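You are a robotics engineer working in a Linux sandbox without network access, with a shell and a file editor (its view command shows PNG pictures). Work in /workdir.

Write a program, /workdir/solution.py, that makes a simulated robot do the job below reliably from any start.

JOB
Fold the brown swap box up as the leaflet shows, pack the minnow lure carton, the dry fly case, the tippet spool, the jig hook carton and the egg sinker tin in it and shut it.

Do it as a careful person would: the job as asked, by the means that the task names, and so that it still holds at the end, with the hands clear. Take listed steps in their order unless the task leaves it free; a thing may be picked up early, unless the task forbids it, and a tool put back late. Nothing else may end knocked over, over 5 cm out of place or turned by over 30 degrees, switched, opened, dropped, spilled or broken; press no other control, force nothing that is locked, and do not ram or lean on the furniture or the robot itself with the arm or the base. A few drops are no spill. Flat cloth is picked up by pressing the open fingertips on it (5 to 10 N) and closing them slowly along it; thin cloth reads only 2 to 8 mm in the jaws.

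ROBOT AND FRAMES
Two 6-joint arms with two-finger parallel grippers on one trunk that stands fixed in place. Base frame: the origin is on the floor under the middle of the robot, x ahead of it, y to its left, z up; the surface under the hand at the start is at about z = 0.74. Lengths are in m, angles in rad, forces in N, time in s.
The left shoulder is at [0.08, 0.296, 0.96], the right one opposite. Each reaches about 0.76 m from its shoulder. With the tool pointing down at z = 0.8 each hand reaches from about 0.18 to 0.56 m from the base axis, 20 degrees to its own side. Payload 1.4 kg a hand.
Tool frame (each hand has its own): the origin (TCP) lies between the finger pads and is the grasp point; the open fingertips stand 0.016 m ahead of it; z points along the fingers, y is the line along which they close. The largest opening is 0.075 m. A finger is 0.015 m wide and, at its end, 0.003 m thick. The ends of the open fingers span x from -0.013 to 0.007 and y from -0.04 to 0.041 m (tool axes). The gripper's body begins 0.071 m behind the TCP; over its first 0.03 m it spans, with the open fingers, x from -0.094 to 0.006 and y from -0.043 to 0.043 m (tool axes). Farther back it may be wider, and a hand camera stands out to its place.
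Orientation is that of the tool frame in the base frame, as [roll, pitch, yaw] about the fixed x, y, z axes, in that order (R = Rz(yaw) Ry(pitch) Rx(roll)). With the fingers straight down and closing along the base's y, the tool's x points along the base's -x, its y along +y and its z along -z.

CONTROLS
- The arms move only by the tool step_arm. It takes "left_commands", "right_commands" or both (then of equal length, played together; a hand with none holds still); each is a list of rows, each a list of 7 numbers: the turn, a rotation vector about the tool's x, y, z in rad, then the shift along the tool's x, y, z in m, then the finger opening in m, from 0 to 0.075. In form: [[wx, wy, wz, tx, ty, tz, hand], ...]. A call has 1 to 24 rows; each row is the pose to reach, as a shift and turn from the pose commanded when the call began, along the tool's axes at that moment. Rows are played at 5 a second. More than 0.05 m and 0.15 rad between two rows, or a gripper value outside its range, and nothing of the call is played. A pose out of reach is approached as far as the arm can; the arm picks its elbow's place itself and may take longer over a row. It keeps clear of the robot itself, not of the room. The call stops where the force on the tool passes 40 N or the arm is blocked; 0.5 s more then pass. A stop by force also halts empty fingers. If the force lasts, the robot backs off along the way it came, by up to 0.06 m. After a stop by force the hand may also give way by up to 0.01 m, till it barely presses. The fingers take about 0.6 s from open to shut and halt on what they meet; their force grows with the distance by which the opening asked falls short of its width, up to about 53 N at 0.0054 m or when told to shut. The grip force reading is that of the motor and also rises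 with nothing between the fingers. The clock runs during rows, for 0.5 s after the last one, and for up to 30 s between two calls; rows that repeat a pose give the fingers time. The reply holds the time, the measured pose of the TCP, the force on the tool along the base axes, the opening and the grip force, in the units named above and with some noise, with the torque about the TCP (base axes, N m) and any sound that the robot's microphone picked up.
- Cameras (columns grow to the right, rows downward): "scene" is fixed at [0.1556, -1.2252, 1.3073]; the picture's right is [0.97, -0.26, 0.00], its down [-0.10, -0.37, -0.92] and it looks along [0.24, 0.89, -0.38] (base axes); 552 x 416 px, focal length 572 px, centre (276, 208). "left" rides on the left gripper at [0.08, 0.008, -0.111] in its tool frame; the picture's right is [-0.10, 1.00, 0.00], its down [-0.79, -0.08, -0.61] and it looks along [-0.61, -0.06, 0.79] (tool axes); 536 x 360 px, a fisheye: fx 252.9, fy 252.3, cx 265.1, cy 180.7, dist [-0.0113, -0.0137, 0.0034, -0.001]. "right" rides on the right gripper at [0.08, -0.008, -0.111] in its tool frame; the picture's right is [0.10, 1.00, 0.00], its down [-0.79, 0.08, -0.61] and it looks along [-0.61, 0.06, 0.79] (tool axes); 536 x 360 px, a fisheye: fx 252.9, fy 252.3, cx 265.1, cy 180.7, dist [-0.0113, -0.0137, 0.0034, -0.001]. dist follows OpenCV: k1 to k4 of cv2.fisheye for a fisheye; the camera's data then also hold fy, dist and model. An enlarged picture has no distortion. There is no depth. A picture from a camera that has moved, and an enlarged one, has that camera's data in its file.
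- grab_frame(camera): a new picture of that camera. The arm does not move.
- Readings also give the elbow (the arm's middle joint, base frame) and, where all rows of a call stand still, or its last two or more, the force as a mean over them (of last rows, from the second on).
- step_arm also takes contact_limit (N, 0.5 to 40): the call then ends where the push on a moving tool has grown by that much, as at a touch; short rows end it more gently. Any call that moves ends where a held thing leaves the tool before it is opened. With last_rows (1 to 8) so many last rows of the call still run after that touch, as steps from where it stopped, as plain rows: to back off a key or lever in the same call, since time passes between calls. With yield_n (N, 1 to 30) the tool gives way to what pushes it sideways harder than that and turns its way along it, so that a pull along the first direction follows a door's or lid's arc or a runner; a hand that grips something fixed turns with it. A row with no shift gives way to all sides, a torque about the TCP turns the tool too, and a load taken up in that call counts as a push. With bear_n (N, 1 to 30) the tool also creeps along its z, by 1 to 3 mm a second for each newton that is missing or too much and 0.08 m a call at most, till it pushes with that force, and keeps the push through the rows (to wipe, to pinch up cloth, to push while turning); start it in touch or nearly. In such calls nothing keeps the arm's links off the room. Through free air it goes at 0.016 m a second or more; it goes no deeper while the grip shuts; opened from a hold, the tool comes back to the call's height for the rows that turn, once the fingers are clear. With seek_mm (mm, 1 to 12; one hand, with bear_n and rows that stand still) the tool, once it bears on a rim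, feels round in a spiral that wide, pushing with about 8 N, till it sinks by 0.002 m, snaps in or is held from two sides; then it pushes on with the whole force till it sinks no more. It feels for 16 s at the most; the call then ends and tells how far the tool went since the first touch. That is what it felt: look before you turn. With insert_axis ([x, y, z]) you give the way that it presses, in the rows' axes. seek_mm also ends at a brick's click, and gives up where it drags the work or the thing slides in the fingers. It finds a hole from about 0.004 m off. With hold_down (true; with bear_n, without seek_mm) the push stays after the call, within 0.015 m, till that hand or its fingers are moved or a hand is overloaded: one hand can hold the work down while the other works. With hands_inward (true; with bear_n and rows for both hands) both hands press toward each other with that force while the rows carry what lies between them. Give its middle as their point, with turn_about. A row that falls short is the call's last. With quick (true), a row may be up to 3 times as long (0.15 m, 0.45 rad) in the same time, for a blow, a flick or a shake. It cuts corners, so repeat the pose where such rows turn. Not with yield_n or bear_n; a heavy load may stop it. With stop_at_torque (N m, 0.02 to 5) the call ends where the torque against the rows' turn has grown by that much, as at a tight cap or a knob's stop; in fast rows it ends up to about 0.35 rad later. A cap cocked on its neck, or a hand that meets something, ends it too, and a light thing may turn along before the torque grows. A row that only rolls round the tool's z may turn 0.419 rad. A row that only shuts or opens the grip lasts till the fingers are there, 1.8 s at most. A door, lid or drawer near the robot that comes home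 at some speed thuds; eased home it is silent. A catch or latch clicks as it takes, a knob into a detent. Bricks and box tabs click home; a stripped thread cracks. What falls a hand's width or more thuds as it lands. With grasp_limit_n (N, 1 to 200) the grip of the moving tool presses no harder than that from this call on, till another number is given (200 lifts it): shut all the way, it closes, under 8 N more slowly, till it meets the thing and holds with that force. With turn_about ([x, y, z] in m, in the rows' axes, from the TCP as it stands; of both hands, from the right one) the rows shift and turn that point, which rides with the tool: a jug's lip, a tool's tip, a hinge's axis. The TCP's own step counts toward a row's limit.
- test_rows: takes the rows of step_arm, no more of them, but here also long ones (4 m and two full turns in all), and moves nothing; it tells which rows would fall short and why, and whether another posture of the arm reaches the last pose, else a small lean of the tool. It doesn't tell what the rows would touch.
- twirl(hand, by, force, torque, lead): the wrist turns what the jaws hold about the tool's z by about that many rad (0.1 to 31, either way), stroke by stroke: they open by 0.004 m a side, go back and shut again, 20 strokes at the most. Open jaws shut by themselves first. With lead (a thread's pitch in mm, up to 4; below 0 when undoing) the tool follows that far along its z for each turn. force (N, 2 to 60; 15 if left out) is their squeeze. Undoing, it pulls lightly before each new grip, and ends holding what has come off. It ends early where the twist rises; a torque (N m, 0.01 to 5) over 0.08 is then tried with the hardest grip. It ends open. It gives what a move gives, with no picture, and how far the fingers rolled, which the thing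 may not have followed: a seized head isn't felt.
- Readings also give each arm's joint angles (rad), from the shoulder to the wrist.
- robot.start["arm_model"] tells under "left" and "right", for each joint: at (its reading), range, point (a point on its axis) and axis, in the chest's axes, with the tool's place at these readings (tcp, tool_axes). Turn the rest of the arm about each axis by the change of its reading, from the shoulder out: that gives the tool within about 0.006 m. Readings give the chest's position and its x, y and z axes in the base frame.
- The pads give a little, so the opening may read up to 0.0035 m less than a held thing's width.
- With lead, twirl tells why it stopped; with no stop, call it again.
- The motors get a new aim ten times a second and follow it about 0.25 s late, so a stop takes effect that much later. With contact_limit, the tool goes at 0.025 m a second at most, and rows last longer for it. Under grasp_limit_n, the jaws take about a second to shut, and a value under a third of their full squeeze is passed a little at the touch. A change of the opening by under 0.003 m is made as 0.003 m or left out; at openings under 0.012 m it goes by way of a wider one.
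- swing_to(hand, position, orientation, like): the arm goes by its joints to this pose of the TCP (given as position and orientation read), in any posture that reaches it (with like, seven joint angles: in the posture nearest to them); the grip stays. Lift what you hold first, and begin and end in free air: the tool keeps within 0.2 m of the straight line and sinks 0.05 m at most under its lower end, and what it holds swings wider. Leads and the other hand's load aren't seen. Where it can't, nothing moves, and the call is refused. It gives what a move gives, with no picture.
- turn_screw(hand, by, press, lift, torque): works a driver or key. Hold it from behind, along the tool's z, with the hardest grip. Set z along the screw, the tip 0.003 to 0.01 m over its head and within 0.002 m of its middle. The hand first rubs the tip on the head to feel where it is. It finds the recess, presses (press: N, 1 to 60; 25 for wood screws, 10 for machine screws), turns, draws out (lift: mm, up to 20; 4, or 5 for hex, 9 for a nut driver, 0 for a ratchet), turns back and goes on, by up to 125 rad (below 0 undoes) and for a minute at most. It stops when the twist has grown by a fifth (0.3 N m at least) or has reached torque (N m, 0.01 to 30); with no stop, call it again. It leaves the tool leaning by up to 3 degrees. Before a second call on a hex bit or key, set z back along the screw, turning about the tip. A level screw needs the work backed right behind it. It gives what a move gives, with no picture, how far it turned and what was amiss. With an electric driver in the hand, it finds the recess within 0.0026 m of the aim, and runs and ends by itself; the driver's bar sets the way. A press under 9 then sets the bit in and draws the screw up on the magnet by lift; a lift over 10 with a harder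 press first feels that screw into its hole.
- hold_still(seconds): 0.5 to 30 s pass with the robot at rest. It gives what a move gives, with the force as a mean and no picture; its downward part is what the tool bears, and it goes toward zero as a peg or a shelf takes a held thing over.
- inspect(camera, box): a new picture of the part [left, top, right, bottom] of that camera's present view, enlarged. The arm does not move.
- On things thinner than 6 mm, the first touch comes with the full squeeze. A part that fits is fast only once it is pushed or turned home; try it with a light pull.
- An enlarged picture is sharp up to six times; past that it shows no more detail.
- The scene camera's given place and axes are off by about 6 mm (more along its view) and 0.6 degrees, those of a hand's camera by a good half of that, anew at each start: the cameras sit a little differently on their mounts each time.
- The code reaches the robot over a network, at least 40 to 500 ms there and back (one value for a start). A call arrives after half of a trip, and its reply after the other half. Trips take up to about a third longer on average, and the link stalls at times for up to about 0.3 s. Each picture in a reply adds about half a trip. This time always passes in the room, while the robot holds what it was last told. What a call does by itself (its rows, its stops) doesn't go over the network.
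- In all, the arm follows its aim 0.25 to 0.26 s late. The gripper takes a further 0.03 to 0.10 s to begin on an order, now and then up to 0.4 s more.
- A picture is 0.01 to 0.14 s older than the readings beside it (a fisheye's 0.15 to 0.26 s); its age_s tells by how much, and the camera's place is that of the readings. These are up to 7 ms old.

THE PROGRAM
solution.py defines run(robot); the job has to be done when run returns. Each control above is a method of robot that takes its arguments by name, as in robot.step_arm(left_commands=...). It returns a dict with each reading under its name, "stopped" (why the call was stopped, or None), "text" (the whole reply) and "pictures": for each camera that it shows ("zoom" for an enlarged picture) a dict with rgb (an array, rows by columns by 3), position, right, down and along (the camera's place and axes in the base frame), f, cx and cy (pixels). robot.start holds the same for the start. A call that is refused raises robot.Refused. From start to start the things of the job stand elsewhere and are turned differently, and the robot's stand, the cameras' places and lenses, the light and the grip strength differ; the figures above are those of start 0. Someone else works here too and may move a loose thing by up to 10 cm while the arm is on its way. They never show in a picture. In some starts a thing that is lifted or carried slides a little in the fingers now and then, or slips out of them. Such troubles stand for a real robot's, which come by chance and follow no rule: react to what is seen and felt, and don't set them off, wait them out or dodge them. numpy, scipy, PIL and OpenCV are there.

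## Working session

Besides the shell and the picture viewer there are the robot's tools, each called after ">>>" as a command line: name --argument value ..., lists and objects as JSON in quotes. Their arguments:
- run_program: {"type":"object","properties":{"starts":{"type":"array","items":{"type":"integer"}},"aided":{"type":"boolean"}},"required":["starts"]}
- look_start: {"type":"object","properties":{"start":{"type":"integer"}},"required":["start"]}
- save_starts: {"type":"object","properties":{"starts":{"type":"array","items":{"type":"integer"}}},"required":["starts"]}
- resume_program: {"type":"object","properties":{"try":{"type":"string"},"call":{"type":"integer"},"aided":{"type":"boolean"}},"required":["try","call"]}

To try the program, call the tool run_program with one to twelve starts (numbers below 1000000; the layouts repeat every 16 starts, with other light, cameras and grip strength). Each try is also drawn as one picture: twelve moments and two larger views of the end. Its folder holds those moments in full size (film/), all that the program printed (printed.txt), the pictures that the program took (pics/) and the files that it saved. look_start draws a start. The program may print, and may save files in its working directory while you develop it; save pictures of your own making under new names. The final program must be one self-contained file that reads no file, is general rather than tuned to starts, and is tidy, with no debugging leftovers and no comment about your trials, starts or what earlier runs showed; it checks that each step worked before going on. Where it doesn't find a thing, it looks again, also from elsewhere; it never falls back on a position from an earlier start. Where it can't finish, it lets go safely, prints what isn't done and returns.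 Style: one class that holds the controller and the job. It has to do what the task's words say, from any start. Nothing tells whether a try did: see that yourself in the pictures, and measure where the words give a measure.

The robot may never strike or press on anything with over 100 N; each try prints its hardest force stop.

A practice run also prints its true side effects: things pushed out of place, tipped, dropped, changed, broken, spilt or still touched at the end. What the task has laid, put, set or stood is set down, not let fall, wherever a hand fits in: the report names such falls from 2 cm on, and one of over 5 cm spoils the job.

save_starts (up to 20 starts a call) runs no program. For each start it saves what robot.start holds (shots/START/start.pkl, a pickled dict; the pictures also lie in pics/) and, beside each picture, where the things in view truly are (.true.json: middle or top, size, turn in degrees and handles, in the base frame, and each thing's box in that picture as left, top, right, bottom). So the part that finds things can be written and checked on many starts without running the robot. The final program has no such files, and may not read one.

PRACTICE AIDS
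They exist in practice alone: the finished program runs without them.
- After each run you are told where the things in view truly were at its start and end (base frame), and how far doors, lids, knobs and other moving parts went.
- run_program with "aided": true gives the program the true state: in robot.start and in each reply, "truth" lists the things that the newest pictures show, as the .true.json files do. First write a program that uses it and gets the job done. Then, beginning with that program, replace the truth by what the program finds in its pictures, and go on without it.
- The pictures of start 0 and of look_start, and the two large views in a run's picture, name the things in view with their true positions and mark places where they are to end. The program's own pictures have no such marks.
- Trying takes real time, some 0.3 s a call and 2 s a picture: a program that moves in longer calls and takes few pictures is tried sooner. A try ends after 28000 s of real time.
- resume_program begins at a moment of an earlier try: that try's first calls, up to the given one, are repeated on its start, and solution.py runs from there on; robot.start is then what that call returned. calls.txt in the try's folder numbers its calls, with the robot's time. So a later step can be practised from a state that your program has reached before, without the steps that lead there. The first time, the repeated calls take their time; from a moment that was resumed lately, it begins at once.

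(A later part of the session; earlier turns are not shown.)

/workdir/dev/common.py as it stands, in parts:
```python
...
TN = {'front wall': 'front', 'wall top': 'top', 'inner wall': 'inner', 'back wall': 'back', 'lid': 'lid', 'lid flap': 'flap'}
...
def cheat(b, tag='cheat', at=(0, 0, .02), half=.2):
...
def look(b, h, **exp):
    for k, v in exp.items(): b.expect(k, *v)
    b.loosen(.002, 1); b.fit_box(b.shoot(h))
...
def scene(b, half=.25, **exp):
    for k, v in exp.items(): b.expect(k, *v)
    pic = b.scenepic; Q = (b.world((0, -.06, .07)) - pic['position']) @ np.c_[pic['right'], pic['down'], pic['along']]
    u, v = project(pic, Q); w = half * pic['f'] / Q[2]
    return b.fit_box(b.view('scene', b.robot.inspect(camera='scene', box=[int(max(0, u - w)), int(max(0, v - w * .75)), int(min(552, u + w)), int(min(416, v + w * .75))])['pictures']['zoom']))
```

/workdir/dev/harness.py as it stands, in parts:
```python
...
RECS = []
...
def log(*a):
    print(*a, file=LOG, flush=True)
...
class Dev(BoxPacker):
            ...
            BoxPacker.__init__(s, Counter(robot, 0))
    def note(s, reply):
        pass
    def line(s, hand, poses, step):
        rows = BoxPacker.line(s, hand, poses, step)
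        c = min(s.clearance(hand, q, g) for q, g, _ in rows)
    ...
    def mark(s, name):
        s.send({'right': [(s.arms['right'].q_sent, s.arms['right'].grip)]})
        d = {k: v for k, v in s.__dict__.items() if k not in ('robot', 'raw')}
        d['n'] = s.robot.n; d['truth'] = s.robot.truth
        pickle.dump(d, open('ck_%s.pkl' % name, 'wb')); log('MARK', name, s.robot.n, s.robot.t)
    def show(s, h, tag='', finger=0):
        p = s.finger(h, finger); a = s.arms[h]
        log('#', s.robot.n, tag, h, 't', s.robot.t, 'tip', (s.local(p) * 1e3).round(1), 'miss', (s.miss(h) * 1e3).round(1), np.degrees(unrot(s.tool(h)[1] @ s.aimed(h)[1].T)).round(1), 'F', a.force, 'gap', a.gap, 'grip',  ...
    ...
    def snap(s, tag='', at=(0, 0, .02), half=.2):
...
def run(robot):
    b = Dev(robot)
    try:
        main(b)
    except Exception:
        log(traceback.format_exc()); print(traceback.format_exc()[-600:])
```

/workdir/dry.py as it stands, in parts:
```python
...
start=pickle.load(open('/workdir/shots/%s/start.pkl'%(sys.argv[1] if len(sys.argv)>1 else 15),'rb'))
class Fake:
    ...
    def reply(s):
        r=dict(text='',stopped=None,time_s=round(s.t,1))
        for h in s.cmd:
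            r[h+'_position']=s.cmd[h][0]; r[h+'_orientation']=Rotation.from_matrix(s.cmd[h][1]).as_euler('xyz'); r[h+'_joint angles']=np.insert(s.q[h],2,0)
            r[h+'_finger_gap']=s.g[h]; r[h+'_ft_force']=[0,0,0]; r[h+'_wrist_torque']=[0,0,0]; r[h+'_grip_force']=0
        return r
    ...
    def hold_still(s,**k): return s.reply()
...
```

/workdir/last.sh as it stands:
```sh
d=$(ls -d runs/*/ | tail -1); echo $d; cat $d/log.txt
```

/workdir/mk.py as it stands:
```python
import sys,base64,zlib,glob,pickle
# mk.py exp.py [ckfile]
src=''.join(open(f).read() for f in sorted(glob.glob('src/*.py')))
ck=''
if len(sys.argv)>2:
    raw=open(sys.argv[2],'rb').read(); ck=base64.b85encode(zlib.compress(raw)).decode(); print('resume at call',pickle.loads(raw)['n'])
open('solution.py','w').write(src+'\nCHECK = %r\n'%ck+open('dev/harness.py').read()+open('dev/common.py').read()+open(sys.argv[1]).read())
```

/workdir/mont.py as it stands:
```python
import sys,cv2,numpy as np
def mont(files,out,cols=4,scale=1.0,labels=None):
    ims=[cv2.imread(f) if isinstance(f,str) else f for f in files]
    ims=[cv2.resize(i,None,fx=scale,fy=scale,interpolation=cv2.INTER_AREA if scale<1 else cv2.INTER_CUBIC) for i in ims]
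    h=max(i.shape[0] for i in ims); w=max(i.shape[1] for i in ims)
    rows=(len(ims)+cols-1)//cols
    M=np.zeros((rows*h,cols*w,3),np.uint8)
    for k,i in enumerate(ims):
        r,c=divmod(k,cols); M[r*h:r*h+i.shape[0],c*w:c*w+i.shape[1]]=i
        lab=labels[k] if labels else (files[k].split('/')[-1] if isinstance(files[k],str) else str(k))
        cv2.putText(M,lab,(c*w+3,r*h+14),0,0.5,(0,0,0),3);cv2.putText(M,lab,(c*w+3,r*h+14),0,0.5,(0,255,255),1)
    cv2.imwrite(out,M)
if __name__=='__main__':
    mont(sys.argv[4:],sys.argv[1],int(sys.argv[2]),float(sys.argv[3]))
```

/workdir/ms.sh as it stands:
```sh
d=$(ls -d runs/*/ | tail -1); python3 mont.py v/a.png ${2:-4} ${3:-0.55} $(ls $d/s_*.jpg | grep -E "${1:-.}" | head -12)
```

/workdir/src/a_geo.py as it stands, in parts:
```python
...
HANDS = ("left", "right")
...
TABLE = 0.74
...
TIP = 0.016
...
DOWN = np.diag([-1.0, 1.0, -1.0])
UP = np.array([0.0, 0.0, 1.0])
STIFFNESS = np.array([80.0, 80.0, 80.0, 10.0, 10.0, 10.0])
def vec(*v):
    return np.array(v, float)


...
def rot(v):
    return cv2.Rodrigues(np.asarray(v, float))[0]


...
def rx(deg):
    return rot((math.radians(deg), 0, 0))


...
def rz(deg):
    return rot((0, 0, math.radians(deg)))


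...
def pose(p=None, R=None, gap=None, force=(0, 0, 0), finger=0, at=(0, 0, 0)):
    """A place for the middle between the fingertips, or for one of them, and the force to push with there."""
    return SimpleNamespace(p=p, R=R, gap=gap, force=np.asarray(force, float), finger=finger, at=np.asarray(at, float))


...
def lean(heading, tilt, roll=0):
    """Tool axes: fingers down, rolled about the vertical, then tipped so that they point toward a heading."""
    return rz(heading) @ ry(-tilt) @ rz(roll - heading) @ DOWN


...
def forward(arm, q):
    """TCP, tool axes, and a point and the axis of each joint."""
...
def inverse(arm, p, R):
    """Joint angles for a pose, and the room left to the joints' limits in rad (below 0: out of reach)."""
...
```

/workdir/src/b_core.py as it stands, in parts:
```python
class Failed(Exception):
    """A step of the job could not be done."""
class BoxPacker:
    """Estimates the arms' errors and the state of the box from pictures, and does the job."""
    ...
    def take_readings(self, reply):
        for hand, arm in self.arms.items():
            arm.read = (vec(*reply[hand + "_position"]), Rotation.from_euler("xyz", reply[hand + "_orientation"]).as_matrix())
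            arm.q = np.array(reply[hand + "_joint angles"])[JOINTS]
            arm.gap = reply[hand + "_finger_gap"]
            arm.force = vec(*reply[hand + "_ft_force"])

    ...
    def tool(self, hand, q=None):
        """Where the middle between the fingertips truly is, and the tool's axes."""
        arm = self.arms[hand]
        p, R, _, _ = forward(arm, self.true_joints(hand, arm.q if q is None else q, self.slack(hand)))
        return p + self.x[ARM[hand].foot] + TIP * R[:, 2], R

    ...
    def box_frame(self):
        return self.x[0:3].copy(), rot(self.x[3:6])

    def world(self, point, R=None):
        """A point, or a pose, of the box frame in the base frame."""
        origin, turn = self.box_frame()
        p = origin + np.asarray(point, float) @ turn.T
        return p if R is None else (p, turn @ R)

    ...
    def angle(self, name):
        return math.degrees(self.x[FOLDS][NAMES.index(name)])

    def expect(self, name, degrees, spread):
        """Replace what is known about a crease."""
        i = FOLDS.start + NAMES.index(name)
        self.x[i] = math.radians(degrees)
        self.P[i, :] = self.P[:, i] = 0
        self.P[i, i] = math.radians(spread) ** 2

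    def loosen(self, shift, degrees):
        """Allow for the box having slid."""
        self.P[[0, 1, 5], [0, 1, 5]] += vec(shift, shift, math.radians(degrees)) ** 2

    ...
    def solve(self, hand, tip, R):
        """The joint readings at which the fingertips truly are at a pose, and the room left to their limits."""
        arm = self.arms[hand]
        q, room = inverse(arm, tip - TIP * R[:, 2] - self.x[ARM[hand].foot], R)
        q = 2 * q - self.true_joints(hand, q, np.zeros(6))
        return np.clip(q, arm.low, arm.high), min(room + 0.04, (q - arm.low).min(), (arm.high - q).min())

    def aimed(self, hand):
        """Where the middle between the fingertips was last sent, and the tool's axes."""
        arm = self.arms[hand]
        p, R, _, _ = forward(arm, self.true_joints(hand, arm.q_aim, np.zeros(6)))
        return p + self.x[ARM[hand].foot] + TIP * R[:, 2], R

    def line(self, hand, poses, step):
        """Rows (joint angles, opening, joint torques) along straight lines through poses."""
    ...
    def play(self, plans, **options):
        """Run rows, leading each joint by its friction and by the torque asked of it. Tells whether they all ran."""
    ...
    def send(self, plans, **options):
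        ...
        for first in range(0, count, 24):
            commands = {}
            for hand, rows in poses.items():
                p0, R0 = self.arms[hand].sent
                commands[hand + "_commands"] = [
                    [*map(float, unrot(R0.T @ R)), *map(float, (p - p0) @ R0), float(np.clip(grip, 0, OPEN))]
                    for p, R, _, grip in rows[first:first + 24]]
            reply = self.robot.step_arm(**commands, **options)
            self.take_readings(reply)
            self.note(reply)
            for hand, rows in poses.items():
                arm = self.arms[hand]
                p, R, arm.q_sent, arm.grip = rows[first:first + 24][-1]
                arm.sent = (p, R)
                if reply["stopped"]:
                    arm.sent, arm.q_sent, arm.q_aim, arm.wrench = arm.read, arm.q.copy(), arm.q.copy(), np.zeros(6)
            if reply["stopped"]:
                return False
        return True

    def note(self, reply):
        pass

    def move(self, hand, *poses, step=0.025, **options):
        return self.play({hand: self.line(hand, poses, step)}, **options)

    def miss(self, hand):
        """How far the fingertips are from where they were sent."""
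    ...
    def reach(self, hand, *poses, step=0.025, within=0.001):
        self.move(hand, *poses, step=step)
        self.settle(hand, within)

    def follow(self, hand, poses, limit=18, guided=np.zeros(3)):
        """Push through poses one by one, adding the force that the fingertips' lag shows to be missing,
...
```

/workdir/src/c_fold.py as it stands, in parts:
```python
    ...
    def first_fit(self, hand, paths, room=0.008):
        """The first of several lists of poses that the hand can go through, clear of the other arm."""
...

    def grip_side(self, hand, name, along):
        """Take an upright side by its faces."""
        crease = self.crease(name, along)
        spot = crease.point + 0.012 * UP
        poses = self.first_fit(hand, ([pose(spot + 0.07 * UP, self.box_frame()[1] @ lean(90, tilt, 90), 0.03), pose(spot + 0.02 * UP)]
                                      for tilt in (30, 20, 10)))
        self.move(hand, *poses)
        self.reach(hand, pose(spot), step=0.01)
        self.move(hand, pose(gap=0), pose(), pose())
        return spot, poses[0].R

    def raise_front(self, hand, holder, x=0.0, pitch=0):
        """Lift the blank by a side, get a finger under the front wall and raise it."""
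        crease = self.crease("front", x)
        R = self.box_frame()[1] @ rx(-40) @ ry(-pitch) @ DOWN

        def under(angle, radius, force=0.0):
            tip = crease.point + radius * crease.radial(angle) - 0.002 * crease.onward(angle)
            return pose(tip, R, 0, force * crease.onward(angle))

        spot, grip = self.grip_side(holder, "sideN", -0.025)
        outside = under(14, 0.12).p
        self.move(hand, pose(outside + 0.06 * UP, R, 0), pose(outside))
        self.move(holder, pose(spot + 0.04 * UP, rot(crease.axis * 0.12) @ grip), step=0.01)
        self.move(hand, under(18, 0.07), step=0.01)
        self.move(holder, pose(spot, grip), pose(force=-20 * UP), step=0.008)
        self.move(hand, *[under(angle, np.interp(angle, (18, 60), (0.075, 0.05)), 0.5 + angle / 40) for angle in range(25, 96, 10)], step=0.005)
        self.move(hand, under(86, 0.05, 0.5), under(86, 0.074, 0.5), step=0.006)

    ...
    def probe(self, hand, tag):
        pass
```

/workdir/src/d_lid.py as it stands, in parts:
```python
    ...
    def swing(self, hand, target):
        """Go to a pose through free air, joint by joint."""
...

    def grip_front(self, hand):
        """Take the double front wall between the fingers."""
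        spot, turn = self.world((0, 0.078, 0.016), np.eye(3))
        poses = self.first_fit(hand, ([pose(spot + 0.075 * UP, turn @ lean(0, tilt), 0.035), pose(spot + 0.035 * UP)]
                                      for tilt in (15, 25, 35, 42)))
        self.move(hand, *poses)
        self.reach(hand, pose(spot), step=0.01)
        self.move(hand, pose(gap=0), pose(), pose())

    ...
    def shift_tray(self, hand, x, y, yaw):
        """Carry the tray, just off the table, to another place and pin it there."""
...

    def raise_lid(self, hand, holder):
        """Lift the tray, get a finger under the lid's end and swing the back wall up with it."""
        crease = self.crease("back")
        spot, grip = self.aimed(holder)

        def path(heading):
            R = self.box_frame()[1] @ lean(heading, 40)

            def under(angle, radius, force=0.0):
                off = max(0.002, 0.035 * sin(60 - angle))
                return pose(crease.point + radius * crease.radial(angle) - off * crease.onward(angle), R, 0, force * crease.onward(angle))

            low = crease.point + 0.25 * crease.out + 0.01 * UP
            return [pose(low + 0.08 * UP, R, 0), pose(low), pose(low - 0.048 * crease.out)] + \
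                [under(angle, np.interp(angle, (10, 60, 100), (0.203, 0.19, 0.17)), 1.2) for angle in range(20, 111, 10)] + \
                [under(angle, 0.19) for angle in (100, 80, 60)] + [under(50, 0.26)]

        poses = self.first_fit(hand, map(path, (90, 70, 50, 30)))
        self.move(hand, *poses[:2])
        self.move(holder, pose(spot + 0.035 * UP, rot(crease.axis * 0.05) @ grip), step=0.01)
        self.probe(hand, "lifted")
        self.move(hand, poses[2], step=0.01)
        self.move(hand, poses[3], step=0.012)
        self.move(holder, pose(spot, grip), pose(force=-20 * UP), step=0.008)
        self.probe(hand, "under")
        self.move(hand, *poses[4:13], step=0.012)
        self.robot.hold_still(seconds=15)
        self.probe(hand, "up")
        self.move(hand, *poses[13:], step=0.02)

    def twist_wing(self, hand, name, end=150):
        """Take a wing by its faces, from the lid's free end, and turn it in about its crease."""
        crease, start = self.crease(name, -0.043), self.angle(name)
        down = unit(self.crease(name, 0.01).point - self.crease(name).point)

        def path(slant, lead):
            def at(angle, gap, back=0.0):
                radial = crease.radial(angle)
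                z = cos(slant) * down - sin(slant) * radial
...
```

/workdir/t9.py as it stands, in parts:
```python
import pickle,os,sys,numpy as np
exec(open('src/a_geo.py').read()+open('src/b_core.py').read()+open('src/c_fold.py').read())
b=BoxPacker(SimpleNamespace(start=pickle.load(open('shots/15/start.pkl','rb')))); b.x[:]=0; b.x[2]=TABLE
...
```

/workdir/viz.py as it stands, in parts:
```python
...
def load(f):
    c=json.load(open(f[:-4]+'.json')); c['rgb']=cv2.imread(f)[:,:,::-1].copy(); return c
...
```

```bash
cd /workdir && ls runs/*/recs.pkl; python3 - <<'E'
import pickle,os,glob,numpy as np
np.set_printoptions(suppress=True,precision=3,linewidth=200)
exec(open('src/a_geo.py').read()+open('src/b_core.py').read())
b=BoxPacker(SimpleNamespace(start=pickle.load(open('shots/15/start.pkl','rb'))))
for f in glob.glob('runs/*/recs.pkl'):
    E=[]
    for h,qs,q,F,T in pickle.load(open(f,'rb')):
        a=b.arms[h]; p,R,pts,ax=forward(a,q); tau=np.c_[np.cross(ax,p-pts),ax]@np.r_[F,T]
        E.append(np.r_[qs-q,(qs-q)+tau/STIFFNESS])
    E=np.array(E); print(f,len(E)); print(E.std(0)); print(E[:,6:].mean(0),abs(E[:,6:]).max(0))
E
```

```text
runs/010_start15/recs.pkl
runs/010_start15/recs.pkl 4
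[0.003 0.035 0.01  0.059 0.002 0.002 0.003 0.01  0.005 0.031 0.012 0.005]
[0.006 0.01  0.002 0.053 0.012 0.009] [0.011 0.016 0.007 0.078 0.033 0.016]
```

```bash
cd /workdir && python3 - <<'E'
s=open('src/b_core.py').read()
old=s[s.index("                arm.sent = (p, R)\n"):s.index("    def note(self")]
new='''                arm.sent = (p, R)
            self.note(reply)
            if reply["stopped"]:
                for hand in HANDS:
                    self.resume(hand)
                return False
        return True

    def resume(self, hand):
        """Go on from where an arm stands, as the robot does after a stop."""
        arm = self.arms[hand]
        arm.sent, arm.q_sent, arm.q_aim, arm.wrench = arm.read, arm.q.copy(), arm.q.copy(), np.zeros(6)

'''
s=s.replace(old,new).replace("            self.take_readings(reply)\n            self.note(reply)\n","            self.take_readings(reply)\n")
open('src/b_core.py','w').write(s)
s=open('dev/harness.py').read()
s=s.replace('''    def note(s, reply):
        pass
''','''    def note(s, reply):
        for h, a in s.arms.items():
            RECS.append((h, a.q_sent.copy(), a.q.copy(), a.force.copy(), vec(*reply[h + '_wrist_torque']), s.robot.n, a.gap, a.wrench.copy()))
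''').replace('''        log(traceback.format_exc()); print(traceback.format_exc()[-600:])''','''        log(traceback.format_exc()); print(traceback.format_exc()[-600:])
    pickle.dump(RECS, open('recs.pkl', 'wb'))''')
open('dev/harness.py','w').write(s)
E
cat > exp/e26.py <<'E'
def main(b):
    h = 'left'; b.resume('right')
    b.move('right', pose(gap=.025), pose()); b.move('right', pose(b.tool('right')[0] + .09 * UP), pose(b.world((-.08, -.2, .12)), lean(70, 35))); b.show('right')
    cheat(b); turn = b.box_frame()[1]
    for k in ('sideN', 'sideF', 'fearN', 'fearF'): b.expect(k, 89.5, 1)
    b.move(h, pose(gap=0), pose(b.world((0, .078, .05)), turn @ lean(-45, 10, -80)))
    b.move(h, pose(b.world((0, .078, .043)), force=-UP), pose(force=-UP), step=.004); b.move(h, pose(force=-22 * UP), pose(force=-22 * UP)); b.probe(h, 'top')
    b.move(h, pose(), pose(b.world((0, .078, .09)))); look(b, h)
    b.grip_front(h); b.show(h, 'front'); scene(b)
    b.raise_lid('right', h); b.snap('raised', (0, -.08, .08), .25)
    scene(b, back=(55, 8), lid=(12, 8)); b.mark('lid')
    b.swing('right', pose(b.world((0, -.25, .28)), lean(30, 35)))
    b.shift_tray(h, .41, b.x[1] + .0, -42); scene(b, back=(b.angle('back'), 3), lid=(b.angle('lid'), 3)); b.mark('turned')
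    b.twist_wing('right', 'wingF'); b.snap('F', (0, -.08, .08), .25)
    scene(b, wingF=(85, 15), back=(b.angle('back'), 3), lid=(b.angle('lid'), 3))
    b.twist_wing('right', 'wingN'); b.snap('N', (0, -.08, .08), .25)
    scene(b, wingN=(85, 15), back=(b.angle('back'), 3), lid=(b.angle('lid'), 3)); b.mark('wings')
E
python3 mk.py exp/e26.py runs/042_start15/ck_pressed.pkl && python3 dry.py; cat /tmp/dry/log.txt | grep -E "remark"
```

```text
resume at call 506
dry ok 560 calls 91 s
  remark 10 0
  remark 20 0
```

>>> resume_program --try "runs/042_start15" --call 506 --aided true

```text
start 15: the program ran to its end; ended at 1107 s after 73 calls; force stops 0; side effects: swap box front is still touched; swap box inner is still touched; picture: runs/044_start15/film.png
truly, at the start (base frame, m): brown swap box middle [0.4, -0.09, 0.741], turned -180.0 degrees; minnow lure carton middle [0.505, 0.23, 0.76], turned -90.0 degrees; brown swap box inside top [0.4, -0.092, 0.743], turned -180.0 degrees; dry fly case middle [0.42, 0.27, 0.757], turned -90.0 degrees; tippet spool middle [0.49, 0.136, 0.757], turned 102.0 degrees; jig hook carton middle [0.42, 0.178, 0.757], turned -90.0 degrees; egg sinker tin middle [0.339, 0.27, 0.758], turned 23.0 degrees; brown swap box right side middle [0.277, -0.09, 0.741], turned to 0.0 degrees (shut 90.0, open 0.0); brown swap box right front ear middle [0.277, 0.015, 0.741], turned to -0.0 degrees (shut 90.0, open 0.0); brown swap box front wall middle [0.4, 0.013, 0.741], turned to -0.0 degrees (shut 90.0, open 0.0); brown swap box right back ear middle [0.277, -0.193, 0.741], turned to 0.0 degrees (shut 90.0, open 0.0); brown swap box wall top middle [0.4, 0.038, 0.741], turned to -0.0 degrees (shut 90.0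, open 0.0); brown swap box inner wall middle [0.4, 0.062, 0.741], turned to 0.0 degrees (shut 90.0, open 0.0); brown swap box back wall middle [0.4, -0.194, 0.741], turned to -0.0 degrees (shut 90.0, open 0.0); swap goods board middle [0.4, 0.23, 0.744], turned -90.0 degrees; brown swap box right lid wing middle [0.287, -0.294, 0.741], turned to 0.0 degrees (shut 90.0, open 0.0)
truly, at the end (base frame, m): brown swap box middle [0.414, -0.101, 0.741], turned 138.0 degrees; minnow lure carton middle [0.505, 0.23, 0.76], turned -90.0 degrees; brown swap box inside top [0.413, -0.102, 0.743], turned 138.0 degrees; tippet spool middle [0.49, 0.136, 0.757], turned 102.0 degrees; egg sinker tin middle [0.339, 0.27, 0.758], turned 23.0 degrees; brown swap box inner wall middle [0.464, -0.045, 0.764], turned to 98.6 degrees (shut 90.0, open 0.0); brown swap box front wall middle [0.468, -0.04, 0.763], turned to 89.9 degrees (shut 90.0, open 0.0); brown swap box wall top middle [0.466, -0.043, 0.785], turned to 82.1 degrees (shut 90.0, open 0.0); brown swap box right side middle [0.338, -0.033, 0.763], turned to 89.5 degrees (shut 90.0, open 0.0); brown swap box left side middle [0.49, -0.169, 0.763], turned to 89.5 degrees (shut 90.0, open 0.0); brown swap box lid flap middle [0.276, -0.256, 0.894], turned to 1.4 degrees (shut 90.0, open 0.0); brown swap box right back ear middle [0.303, -0.11, 0.763], turned to 84.6 degrees (shut 90.0, open 0.0); brown swap box right lid wing middle [0.221, -0.147, 0.814], turned to 0.6 degrees (shut 90.0, open 0.0); brown swap box left back ear middle [0.418, -0.213, 0.763], turned to 83.5 degrees (shut 90.0, open 0.0); brown swap box back wall middle [0.345, -0.178, 0.743], turned to 4.4 degrees (shut 90.0, open 0.0); brown swap box lid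 middle [0.306, -0.222, 0.812], turned to 56.5 degrees (shut 90.0, open 0.0)
truly, parts that move: brown swap box right side turns from 90 (shut) to 0 (open) degrees: 0 at the start, 0 to 89.5 on the way, 89.5 at the end; brown swap box right front ear turns from 90 (shut) to 0 (open) degrees: -0 at the start, -0 to 89.5 on the way, 89.5 at the end; brown swap box front wall turns from 90 (shut) to 0 (open) degrees: -0 at the start, -0 to 90.6 on the way, 89.9 at the end; brown swap box right back ear turns from 90 (shut) to 0 (open) degrees: 0 at the start, 0 to 84.6 on the way, 84.6 at the end; brown swap box wall top turns from 90 (shut) to 0 (open) degrees: -0 at the start, -0 to 83.5 on the way, 82.1 at the end; brown swap box inner wall turns from 90 (shut) to 0 (open) degrees: 0 at the start, 0 to 98.6 on the way, 98.6 at the end; brown swap box back wall turns from 90 (shut) to 0 (open) degrees: -0 at the start, -0 to 5 on the way, 4.4 at the end; brown swap box right lid wing turns from 90 (shut) to 0 (open) degrees: 0 at the start, 0 to 0.7 on the way, 0.6 at the end
```

```bash
cd /workdir; sh last.sh | cut -c1-230; sh ms.sh 'lifted|under|up|scene|grip|twist' 4 0.5
```

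```text
runs/044_start15/
# 508  right t 955.0 tip [ -81.3 -198.8  115.7] miss [-1.1  1.3 -4.3] [0.8 0.8 0.2] F [-1.   1.5 -0.8] gap 0.0252 grip 0.1
    cheat front 89 inner 99 sideF 90 bearN 85 fearN 90 wingN 1 sideN 90 top 80 ([0.427, -0.105, 0.742], 176.0, 0)
# 512 top left t 962.9 tip [-2.4 77.5 40.9] miss [-2.5 -0.3 -2.2] [ 0.4  0.5 -0.2] F [-2.6  1.4 23.5] gap 0.0 grip 39.1
    top front 89 inner 97 sideF 90 bearN 85 fearN 90 wingN 1 sideN 90 top 82 ([0.427, -0.105, 0.742], 176.0, 0)
  fit 0516_left 0.97 394 shift [ 0.  -1.4 -0. ] 
# 524 front left t 977.6 tip [ 0.2 78.4 14.3] miss [ 0.2  0.4 -1.8] [ 0.2 -0.2  0.1] F [ 1.1 -1.1 -0.1] gap 0.0086 grip 51.0
  fit 0525_scene 0.89 365 shift [ 0.4  1.3 -0. ] top 80/83
# 527 lifted right t 982.2 tip [  -6.5 -329.1    5.2] miss [-6.1  2.8 -6.3] [0.8 1.3 0.2] F [0.5 0.7 1.8] gap 0.0 grip 38.9
    lifted front 90 inner 98 sideF 90 bearN 85 sideN 90 top 83 ([0.42, -0.099, 0.77], 175.0, 2)
# 531 under right t 988.2 tip [   0.4 -280.1   43.4] miss [ 0.6 -2.8 -5.5] [-0.2 -0.  -0.3] F [ 1.8 -4.6 -2.3] gap 0.0 grip 39.4
    under front 91 inner 97 fearF 90 sideF 90 lid 10 flap 1 sideN 90 top 84 ([0.426, -0.091, 0.741], 175.0, 0)
# 535 up right t 1011.5 tip [ -3.2 -23.8 157.9] miss [-3.   1.7 -3.9] [0.6 0.9 0.4] F [ 0.4 -2.2  2.7] gap 0.0 grip 39.3
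    up front 91 inner 97 sideF 90 lid 106 flap 2 sideN 90 top 84 ([0.427, -0.091, 0.741], 175.0, 0)
    raised front 91 inner 97 bearF 84 sideF 90 lid 58 flap 2 bearN 85 sideN 90 top 84 ([0.427, -0.091, 0.741], 175.0, 0)
  fit 0539_scene 0.37 303 shift [0. 0. 0.] front 88/91 top 80/84 lid 12/58
MARK lid 540 1016.9
  fit 0543_scene 0.09 172 shift [0. 0. 0.] back 55/4
MARK turned 544 1024.1
  remark 10 0
# 545 above right t 1027.2 tip [ 132.6 -183.5  213.6] miss [ 0.4 -0.4 -4.7] [0.4 0.7 0.3] F [-2.1  1.2 -1. ] gap 0.04 grip 0.1
    above front 90 inner 99 bearF 84 sideF 90 flap 2 bearN 85 sideN 90 top 82 ([0.414, -0.101, 0.742], 138.0, 0)
# 553 gripped right t 1034.6 tip [ 117.1 -152.   143.5] miss [-0.4  1.2 -2.2] [0.4 0.5 0. ] F [-1.7 -1.1 -0.7] gap 0.0 grip 40.0
    gripped front 90 inner 99 bearF 84 sideF 90 lid 56 flap 2 sideN 90 top 82 ([0.414, -0.101, 0.741], 138.0, 0)
# 557 twisted right t 1059.0 tip [  76.8 -142.1  145.7] miss [-1.2  2.1 -4.1] [0.3 1.  0. ] F [5.2 0.2 0.3] gap 0.0 grip 39.0
    twisted front 90 inner 99 bearF 84 sideF 90 lid 56 flap 2 sideN 90 top 82 ([0.414, -0.101, 0.741], 138.0, 0)
    F front 90 inner 99 bearF 84 sideF 90 flap 2 bearN 85 sideN 90 top 82 ([0.414, -0.101, 0.741], 138.0, 0)
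  fit 0561_scene 0.24 251 shift [0. 0. 0.] wingF 85/0
  remark 20 0
# 562 above right t 1068.3 tip [-146.6 -182.2  215.8] miss [-1.   0.3  0.8] [0.5 0.8 0.1] F [0.7 3.8 2.4] gap 0.04 grip 0.0
    above front 90 inner 99 bearF 84 sideF 90 flap 2 bearN 85 sideN 90 top 82 ([0.414, -0.101, 0.741], 138.0, 0)
# 570 gripped right t 1075.9 tip [-118.5 -153.2  146. ] miss [-0.6 -0.4  0.3] [ 0.1  0.1 -0.3] F [-0.7 -2.1 -0.9] gap 0.0 grip 39.3
    gripped front 90 inner 99 sideF 90 lid 56 flap 1 bearN 85 sideN 90 top 82 ([0.414, -0.101, 0.741], 138.0, 0)
# 574 twisted right t 1100.2 tip [ -80.1 -143.   150.6] miss [-0.8  0.6  0.7] [ 0.6  0.8 -0.1] F [5.7 1.1 0.7] gap 0.0 grip 39.3
    twisted front 90 inner 99 sideF 90 lid 56 flap 1 bearN 85 sideN 90 top 82 ([0.414, -0.101, 0.741], 138.0, 0)
    N front 90 inner 99 bearF 84 sideF 90 flap 1 bearN 85 sideN 90 top 82 ([0.414, -0.101, 0.741], 138.0, 0)
  fit 0578_scene 0.23 243 shift [0. 0. 0.] wingN 85/1
MARK wings 579 1106.8
```

View /workdir/v/a.png

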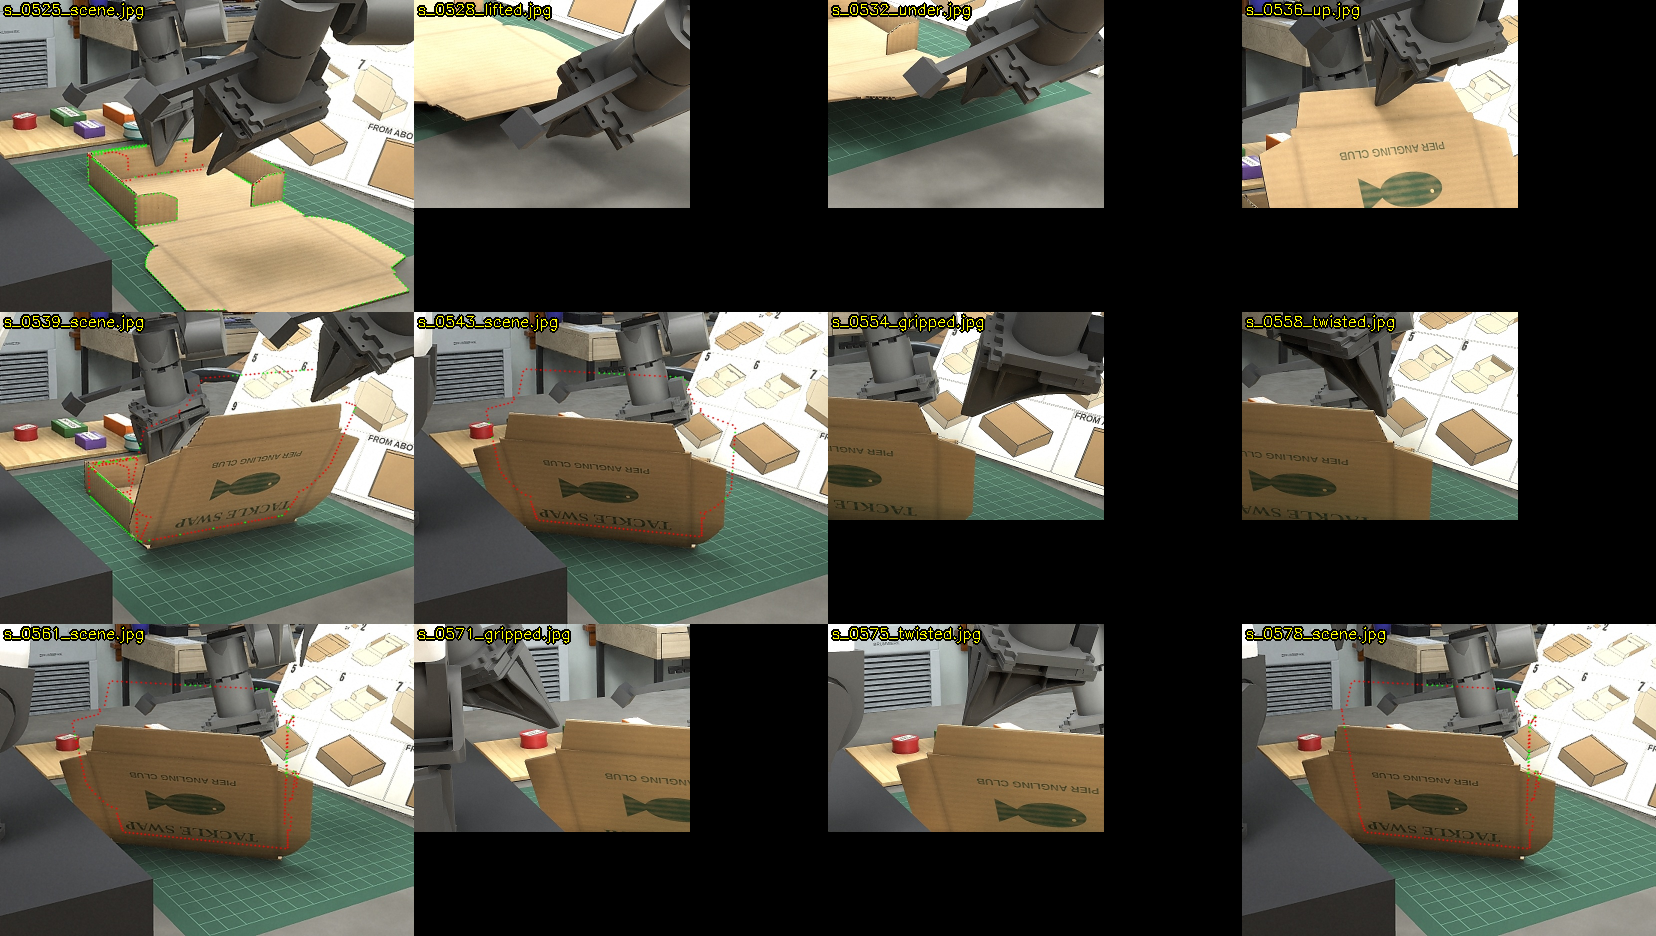

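```bash
cd /workdir
python3 - <<'E'
s=open('src/c_fold.py').read()
old=s[s.index("    def grip_side(self"):s.index("    def raise_front")]
new='''    def grip_side(self, hand, name, along):
        """Take an upright side by its faces."""
        crease, way = self.crease(name, along), -90 if hand == "left" else 90
        spot = crease.point + 0.012 * UP
        poses = self.first_fit(hand, ([pose(spot + 0.07 * UP, self.box_frame()[1] @ lean(way, tilt, way), 0.03), pose(spot + 0.02 * UP)]
                                      for tilt in (30, 20, 10, 40)))
        self.move(hand, *poses)
        self.reach(hand, pose(spot), step=0.01)
        self.move(hand, pose(gap=0), pose(), pose())
        return spot, poses[0].R

'''
s=s.replace(old,new); open('src/c_fold.py','w').write(s)
s=open('src/d_lid.py').read()
old=s[s.index("    def raise_lid(self"):s.index("    def twist_wing")]
new='''    def raise_back(self, hand, holder, x=-0.045):
        """Lift the tray, get a finger under the lid and along it to the back wall, and push that upright."""
        spot, grip = self.grip_side(holder, "sideN", -0.025)
        crease, turn = self.crease("back", x), self.box_frame()[1]
        R = turn @ rx(60) @ DOWN
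        hinge = crease.point + 0.0435 * crease.out + 0.035 * UP

        def under(angle, force):
            radius, off = np.interp(angle, (30, 80), (0.031, 0.034)), np.interp(angle, (20, 40), (0.0055, 0.0035))
            return pose(crease.point + radius * crease.radial(angle) - off * crease.onward(angle), R, 0, force * crease.onward(angle))

        low = crease.point + 0.25 * crease.out + 0.014 * UP
        self.swing(hand, pose(low + 0.08 * UP, R, 0))
        self.reach(hand, pose(low), within=0.003)
        self.move(holder, pose(spot + 0.035 * UP, rot(crease.axis * 0.05) @ grip), step=0.01)
        self.move(hand, pose(low - 0.055 * crease.out), *[pose(hinge + 0.15 * crease.radial(angle) - 0.015 * crease.onward(angle))
                                                        for angle in (20, 40, 60)], step=0.015)
        self.probe(hand, "arc")
        self.move(hand, pose(hinge + 0.03 * crease.out - 0.01 * UP), step=0.015)
        self.reach(hand, pose(under(30, 0).p), step=0.008, within=0.002)
        self.probe(hand, "under")
        self.play({holder: self.line(holder, [pose(spot + 0.012 * UP, grip), pose(spot, force=-8 * UP), pose(force=-26 * UP)], 0.006),
                   hand: self.line(hand, [pose()] * 4 + [under(30, 3), pose(force=under(30, 3).force), under(30, 7)], 0.006)})
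        self.probe(hand, "lowered")
        self.move(holder, pose(force=-26 * UP + 3 * crease.out))
        self.follow(hand, (under(angle, 7) for angle in range(40, 91, 10)), limit=13)
        self.move(hand, under(92, 11))
        self.robot.hold_still(seconds=15)
        self.probe(hand, "up")
        self.play({holder: self.line(holder, [pose(force=-26 * UP)], 0.01), hand: self.line(hand, [under(75, 0), under(55, 0)], 0.006)})
        self.move(hand, pose(self.aimed(hand)[0] + 0.12 * crease.out + 0.03 * UP))
        self.move(holder, pose(), pose(gap=0.025), pose())
        self.move(holder, pose(spot + 0.08 * UP - 0.04 * crease.out))

'''
s=s.replace(old,new); open('src/d_lid.py','w').write(s)
E
cat >> dev/common.py <<'E'
def truth_angles(b, *names):
    T = {TN[k]: t['now'] for k, t in b.robot.truth.items() if k in TN and t['n'] >= b.robot.n - 2}
    for k in names:
        if k in T: b.expect(k, T[k], 1.5)
E
cat > exp/e26.py <<'E'
def main(b):
    h = 'left'; b.resume('right'); b.every = 2
    b.move('right', pose(gap=.025), pose()); b.move('right', pose(b.tool('right')[0] + .09 * UP), pose(b.world((-.08, -.2, .12)), lean(70, 35)))
    cheat(b); turn = b.box_frame()[1]
    for k in ('sideN', 'sideF', 'fearN', 'fearF'): b.expect(k, 89.5, 1)
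    b.move(h, pose(gap=0), pose(b.world((0, .078, .05)), turn @ lean(-45, 10, -80)))
    b.move(h, pose(b.world((0, .078, .043)), force=-UP), pose(force=-UP), step=.004); b.move(h, pose(force=-22 * UP), pose(force=-22 * UP))
    b.move(h, pose(), pose(b.world((0, .078, .09)))); look(b, h); b.mark('seated')
    b.raise_back('right', h); b.snap('raised', (0, -.08, .08), .25)
    b.expect('back', 55, 8); b.expect('lid', 20, 8); truth_angles(b, 'back', 'lid'); b.loosen(.006, 3)
    scene(b); look(b, h); b.mark('lid')
    b.swing('right', pose(b.world((0, -.25, .28)), lean(30, 35)))
    b.grip_front(h)
    b.shift_tray(h, .41, b.x[1] + .01, -42); scene(b, back=(b.angle('back'), 3), lid=(b.angle('lid'), 3)); b.mark('turned')
    b.twist_wing('right', 'wingF'); b.snap('F', (0, -.08, .08), .25)
    scene(b, wingF=(85, 15), back=(b.angle('back'), 3), lid=(b.angle('lid'), 3))
    b.twist_wing('right', 'wingN'); b.snap('N', (0, -.08, .08), .25)
    scene(b, wingN=(85, 15), back=(b.angle('back'), 3), lid=(b.angle('lid'), 3)); b.mark('wings')
E
python3 mk.py exp/e26.py runs/042_start15/ck_pressed.pkl && python3 dry.py; cat /tmp/dry/log.txt | grep -E "remark"
python3 - <<'E'
import pickle,os,glob,numpy as np
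np.set_printoptions(suppress=True,precision=3,linewidth=200)
exec(open('src/a_geo.py').read()+open('src/b_core.py').read())
b=BoxPacker(SimpleNamespace(start=pickle.load(open('shots/15/start.pkl','rb'))))
E=[]
for h,qs,q,F,T,n,gap,w in pickle.load(open('runs/044_start15/recs.pkl','rb')):
    a=b.arms[h]; p,R,pts,ax=forward(a,q); tau=np.c_[np.cross(ax,p-pts),ax]@np.r_[F,T]
    E.append(np.r_[qs-q,(qs-q)+tau/STIFFNESS])
    if n%6==0: print(n,h[0],E[-1][:6],E[-1][6:])
E
```

```text
resume at call 506
510 l [ 0.     0.007 -0.004  0.001 -0.016 -0.006] [-0.004  0.019  0.027  0.212 -0.006  0.022]
510 r [-0.004 -0.01  -0.008  0.009 -0.001  0.013] [ 0.002 -0.005  0.006  0.058  0.002  0.008]
522 l [ 0.001 -0.02  -0.003 -0.003 -0.008  0.009] [-0.002 -0.007  0.011  0.057 -0.002 -0.   ]
522 r [-0.004 -0.01  -0.008  0.009 -0.001  0.013] [ 0.003 -0.007  0.004  0.058 -0.012  0.012]
534 l [ 0.011  0.118  0.057 -0.009 -0.016  0.016] [ 0.002  0.007  0.016  0.087 -0.008 -0.006]
534 r [ 0.009  0.003  0.004 -0.011  0.013  0.011] [-0.001 -0.009 -0.005 -0.024  0.014  0.006]
540 l [ 0.011  0.118  0.057 -0.009 -0.016  0.016] [-0.001  0.007  0.015  0.086 -0.002 -0.005]
540 r [-0.007 -0.    -0.011  0.006 -0.004 -0.009] [-0.     0.008  0.004  0.065  0.009 -0.005]
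552 l [-0.006  0.102  0.054  0.016 -0.014 -0.004] [-0.003 -0.012 -0.012 -0.088 -0.025 -0.009]
552 r [-0.    -0.009 -0.013 -0.013 -0.003  0.005] [ 0.005 -0.002  0.003  0.058  0.    -0.003]
564 l [-0.006  0.102  0.054  0.018 -0.014 -0.004] [-0.002 -0.01  -0.008 -0.055 -0.02  -0.005]
564 r [-0.002  0.022  0.007 -0.014  0.004 -0.007] [ 0.004  0.015 -0.005 -0.021  0.017 -0.005]
570 l [-0.006  0.102  0.054  0.018 -0.014 -0.004] [-0.005 -0.012 -0.011 -0.077 -0.015 -0.008]
570 r [-0.006  0.015 -0.009 -0.016  0.01   0.   ] [-0.008  0.02   0.003  0.035  0.002  0.005]
576 l [-0.006  0.102  0.054  0.018 -0.014 -0.004] [-0.011 -0.011 -0.011 -0.066 -0.004 -0.004]
576 r [ 0.009 -0.02  -0.007  0.007  0.023  0.005] [ 0.01  -0.015  0.005  0.037  0.018  0.011]Traceback (most recent call last):
  File "/workdir/dry.py", line 32, in <module>
    M['main'](b); print('dry ok',b.robot.n,'calls',round(f.t),'s')
    ~~~~~~~~~^^^
  File "/workdir/solution.py", line 1257, in main
    b.raise_back('right', h); b.snap('raised', (0, -.08, .08), .25)
    ~~~~~~~~~~~~^^^^^^^^^^^^
  File "/workdir/solution.py", line 1030, in raise_back
    self.swing(hand, pose(low + 0.08 * UP, R, 0))
    ~~~~~~~~~~^^^^^^^^^^^^^^^^^^^^^^^^^^^^^^^^^^^
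  File "/workdir/solution.py", line 990, in swing
    raise Failed("the %s hand does not reach %s" % (hand, np.round(target.p, 3)))
<run_path>.Failed: the right hand does not reach [ 0.351 -0.429  0.836]
```

```bash
cd /workdir && cat > t11.py <<'E'
import pickle,os,sys,numpy as np
exec(open('src/a_geo.py').read()+open('src/b_core.py').read()+open('src/c_fold.py').read())
b=BoxPacker(SimpleNamespace(start=pickle.load(open('shots/15/start.pkl','rb')))); b.x[:]=0; b.x[2]=TABLE
for by in (-.05,-.1,-.19,-.27):
  for name,pts in (('outer',[(-.33,.014),(-.33,.09),(-.27,.014),(-.2,.16)]),('inner',[(-.155,.025),(-.11,.012),(-.085,.035),(-.22,.06)])):
    out=[]
    for tilt in (40,50,60):
      good=[hd for hd in range(0,101,10) if all(inverse(b.arms['right'],vec(.41-.045,by+y,TABLE+z)-TIP*(R:=rz(hd-90)@rx(tilt)@DOWN)[:,2],R)[1]>.04 for y,z in pts)]
      out.append((tilt,good[:1],good[-1:]))
    print(by,name,out)
E
python3 t11.py
```

```text
-0.05 outer [(40, [0], [100]), (50, [0], [90]), (60, [20], [80])]
-0.05 inner [(40, [10], [100]), (50, [20], [100]), (60, [40], [100])]
-0.1 outer [(40, [0], [90]), (50, [0], [80]), (60, [10], [70])]
-0.1 inner [(40, [0], [100]), (50, [20], [100]), (60, [40], [90])]
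-0.19 outer [(40, [0], [60]), (50, [0], [60]), (60, [0], [50])]
-0.19 inner [(40, [0], [100]), (50, [10], [80]), (60, [20], [70])]
-0.27 outer [(40, [0], [40]), (50, [0], [40]), (60, [0], [30])]
-0.27 inner [(40, [0], [80]), (50, [0], [70]), (60, [10], [60])]
```

```bash
cd /workdir && python3 - <<'E'
s=open('src/d_lid.py').read()
old=s[s.index("        R = turn @ rx(60) @ DOWN"):s.index("        self.probe(hand, \"under\")")]
new='''        hinge = crease.point + 0.0435 * crease.out + 0.035 * UP
        low = crease.point + 0.25 * crease.out + 0.014 * UP
        arc = [hinge + 0.15 * crease.radial(angle) - 0.015 * crease.onward(angle) for angle in (20, 40, 60)]
        flat = [turn @ rz(heading - 90) @ rx(60) @ DOWN for heading in (90, 80, 70, 60, 50, 40, 30)]
        outer = self.first_reach(hand, flat, [low + 0.08 * UP, low, *arc])
        R = self.first_reach(hand, flat, [crease.point + 0.14 * crease.out + 0.06 * UP, crease.point + 0.03 * crease.out])

        def under(angle, force):
            radius, off = np.interp(angle, (30, 80), (0.031, 0.034)), np.interp(angle, (20, 40), (0.0055, 0.0035))
            return pose(crease.point + radius * crease.radial(angle) - off * crease.onward(angle), R, 0, force * crease.onward(angle))

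        self.swing(hand, pose(low + 0.08 * UP, outer, 0))
        self.reach(hand, pose(low), within=0.003)
        self.move(holder, pose(spot + 0.035 * UP, rot(crease.axis * 0.05) @ grip), step=0.01)
        self.move(hand, pose(low - 0.055 * crease.out), *map(pose, arc), step=0.015)
        self.probe(hand, "arc")
        self.move(hand, pose(hinge + 0.03 * crease.out - 0.01 * UP, R), step=0.015)
        self.reach(hand, pose(under(30, 0).p), step=0.008, within=0.002)
'''
s=s.replace(old,new)
s=s.replace("    def grip_front(self",'''    def first_reach(self, hand, turns, points):
        """The first of several tool orientations with which the hand reaches some points."""
        for R in turns:
            if min(self.solve(hand, point, R)[1] for point in points) > 0.04:
                return R
        raise Failed("the %s hand does not reach %s" % (hand, np.round(points[0], 3)))

    def grip_front(self''')
s=s.replace("pose(self.aimed(hand)[0] + 0.12 * crease.out + 0.03 * UP)","pose(crease.point + 0.14 * crease.out + 0.06 * UP)")
open('src/d_lid.py','w').write(s)
E
python3 mk.py exp/e26.py runs/042_start15/ck_pressed.pkl && python3 dry.py; cat /tmp/dry/log.txt | grep -E "remark"
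```

```text
resume at call 506
dry ok 578 calls 112 s
  remark 10 0
  remark 20 0
```

>>> resume_program --try "runs/042_start15" --call 506 --aided true

```text
start 15: the program ran to its end; ended at 1064 s after 80 calls; force stops 1, the hardest at 40 N; side effects: swap box is still touched; swap box left back ear is still touched; picture: runs/045_start15/film.png
truly, at the start (base frame, m): brown swap box middle [0.4, -0.09, 0.741], turned -180.0 degrees; minnow lure carton middle [0.505, 0.23, 0.76], turned -90.0 degrees; brown swap box inside top [0.4, -0.092, 0.743], turned -180.0 degrees; dry fly case middle [0.42, 0.27, 0.757], turned -90.0 degrees; tippet spool middle [0.49, 0.136, 0.757], turned 102.0 degrees; jig hook carton middle [0.42, 0.178, 0.757], turned -90.0 degrees; egg sinker tin middle [0.339, 0.27, 0.758], turned 23.0 degrees; brown swap box right side middle [0.277, -0.09, 0.741], turned to 0.0 degrees (shut 90.0, open 0.0); brown swap box right front ear middle [0.277, 0.015, 0.741], turned to -0.0 degrees (shut 90.0, open 0.0); brown swap box front wall middle [0.4, 0.013, 0.741], turned to -0.0 degrees (shut 90.0, open 0.0); brown swap box right back ear middle [0.277, -0.193, 0.741], turned to 0.0 degrees (shut 90.0, open 0.0); brown swap box wall top middle [0.4, 0.038, 0.741], turned to -0.0 degrees (shut 90.0, open 0.0); brown swap box inner wall middle [0.4, 0.062, 0.741], turned to 0.0 degrees (shut 90.0, open 0.0); brown swap box back wall middle [0.4, -0.194, 0.741], turned to -0.0 degrees (shut 90.0, open 0.0); swap goods board middle [0.4, 0.23, 0.744], turned -90.0 degrees; brown swap box right lid wing middle [0.287, -0.294, 0.741], turned to 0.0 degrees (shut 90.0, open 0.0)
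truly, at the end (base frame, m): brown swap box middle [0.418, 0.028, 0.741], turned -176.0 degrees; minnow lure carton middle [0.505, 0.23, 0.76], turned -90.0 degrees; brown swap box inside top [0.418, 0.026, 0.743], turned -176.0 degrees; dry fly case middle [0.42, 0.27, 0.757], turned -90.0 degrees; tippet spool middle [0.489, 0.158, 0.757], turned 108.0 degrees; jig hook carton middle [0.42, 0.178, 0.757], turned -90.0 degrees; egg sinker tin middle [0.339, 0.27, 0.758], turned 23.0 degrees; brown swap box left back ear middle [0.501, -0.047, 0.762], turned to 83.7 degrees (shut 90.0, open 0.0); brown swap box back wall middle [0.426, -0.075, 0.743], turned to 4.7 degrees (shut 90.0, open 0.0); brown swap box left side middle [0.519, 0.036, 0.763], turned to 91.8 degrees (shut 90.0, open 0.0); brown swap box right back ear middle [0.348, -0.058, 0.762], turned to 84.8 degrees (shut 90.0, open 0.0); brown swap box lid middle [0.433, -0.165, 0.778], turned to 20.5 degrees (shut 90.0, open 0.0); brown swap box left lid wing middle [0.546, -0.159, 0.779], turned to 0.1 degrees (shut 90.0, open 0.0); brown swap box right side middle [0.317, 0.02, 0.763], turned to 91.8 degrees (shut 90.0, open 0.0); brown swap box inner wall middle [0.412, 0.102, 0.764], turned to 97.0 degrees (shut 90.0, open 0.0); brown swap box wall top middle [0.412, 0.106, 0.785], turned to 82.0 degrees (shut 90.0, open 0.0)
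truly, parts that move: brown swap box right side turns from 90 (shut) to 0 (open) degrees: 0 at the start, 0 to 91.8 on the way, 91.8 at the end; brown swap box right front ear turns from 90 (shut) to 0 (open) degrees: -0 at the start, -0 to 89.5 on the way, 89.5 at the end; brown swap box front wall turns from 90 (shut) to 0 (open) degrees: -0 at the start, -0 to 89.4 on the way, 89.4 at the end; brown swap box right back ear turns from 90 (shut) to 0 (open) degrees: 0 at the start, 0 to 86.6 on the way, 84.8 at the end; brown swap box wall top turns from 90 (shut) to 0 (open) degrees: -0 at the start, -0 to 82 on the way, 82 at the end; brown swap box inner wall turns from 90 (shut) to 0 (open) degrees: 0 at the start, 0 to 98.6 on the way, 97 at the end; brown swap box back wall turns from 90 (shut) to 0 (open) degrees: -0 at the start, -1.1 to 31.1 on the way, 4.7 at the end; brown swap box right lid wing turns from 90 (shut) to 0 (open) degrees: 0 at the start, 0 to 0.7 on the way, 0.6 at the end
^^^^^^^^^^^^^^^^^^^^^^^^^^^^^^^^^^^^^^^^^^^
  File "solution.py", line 449, in play
    return self.send(leads, **options)
           ~~~~~~~~~^^^^^^^^^^^^^^^^^^
  File "solution.py", line 472, in send
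    reply = self.robot.step_arm(**commands, **options)
  File "solution.py", line 1113, in g
    r = f(**a); s.eat(r); s.t = r.get('time_s', s.t)
           ~~~~~~~~~~~~^^
Refused: row 1 steps farther than a row can; nothing moved
```

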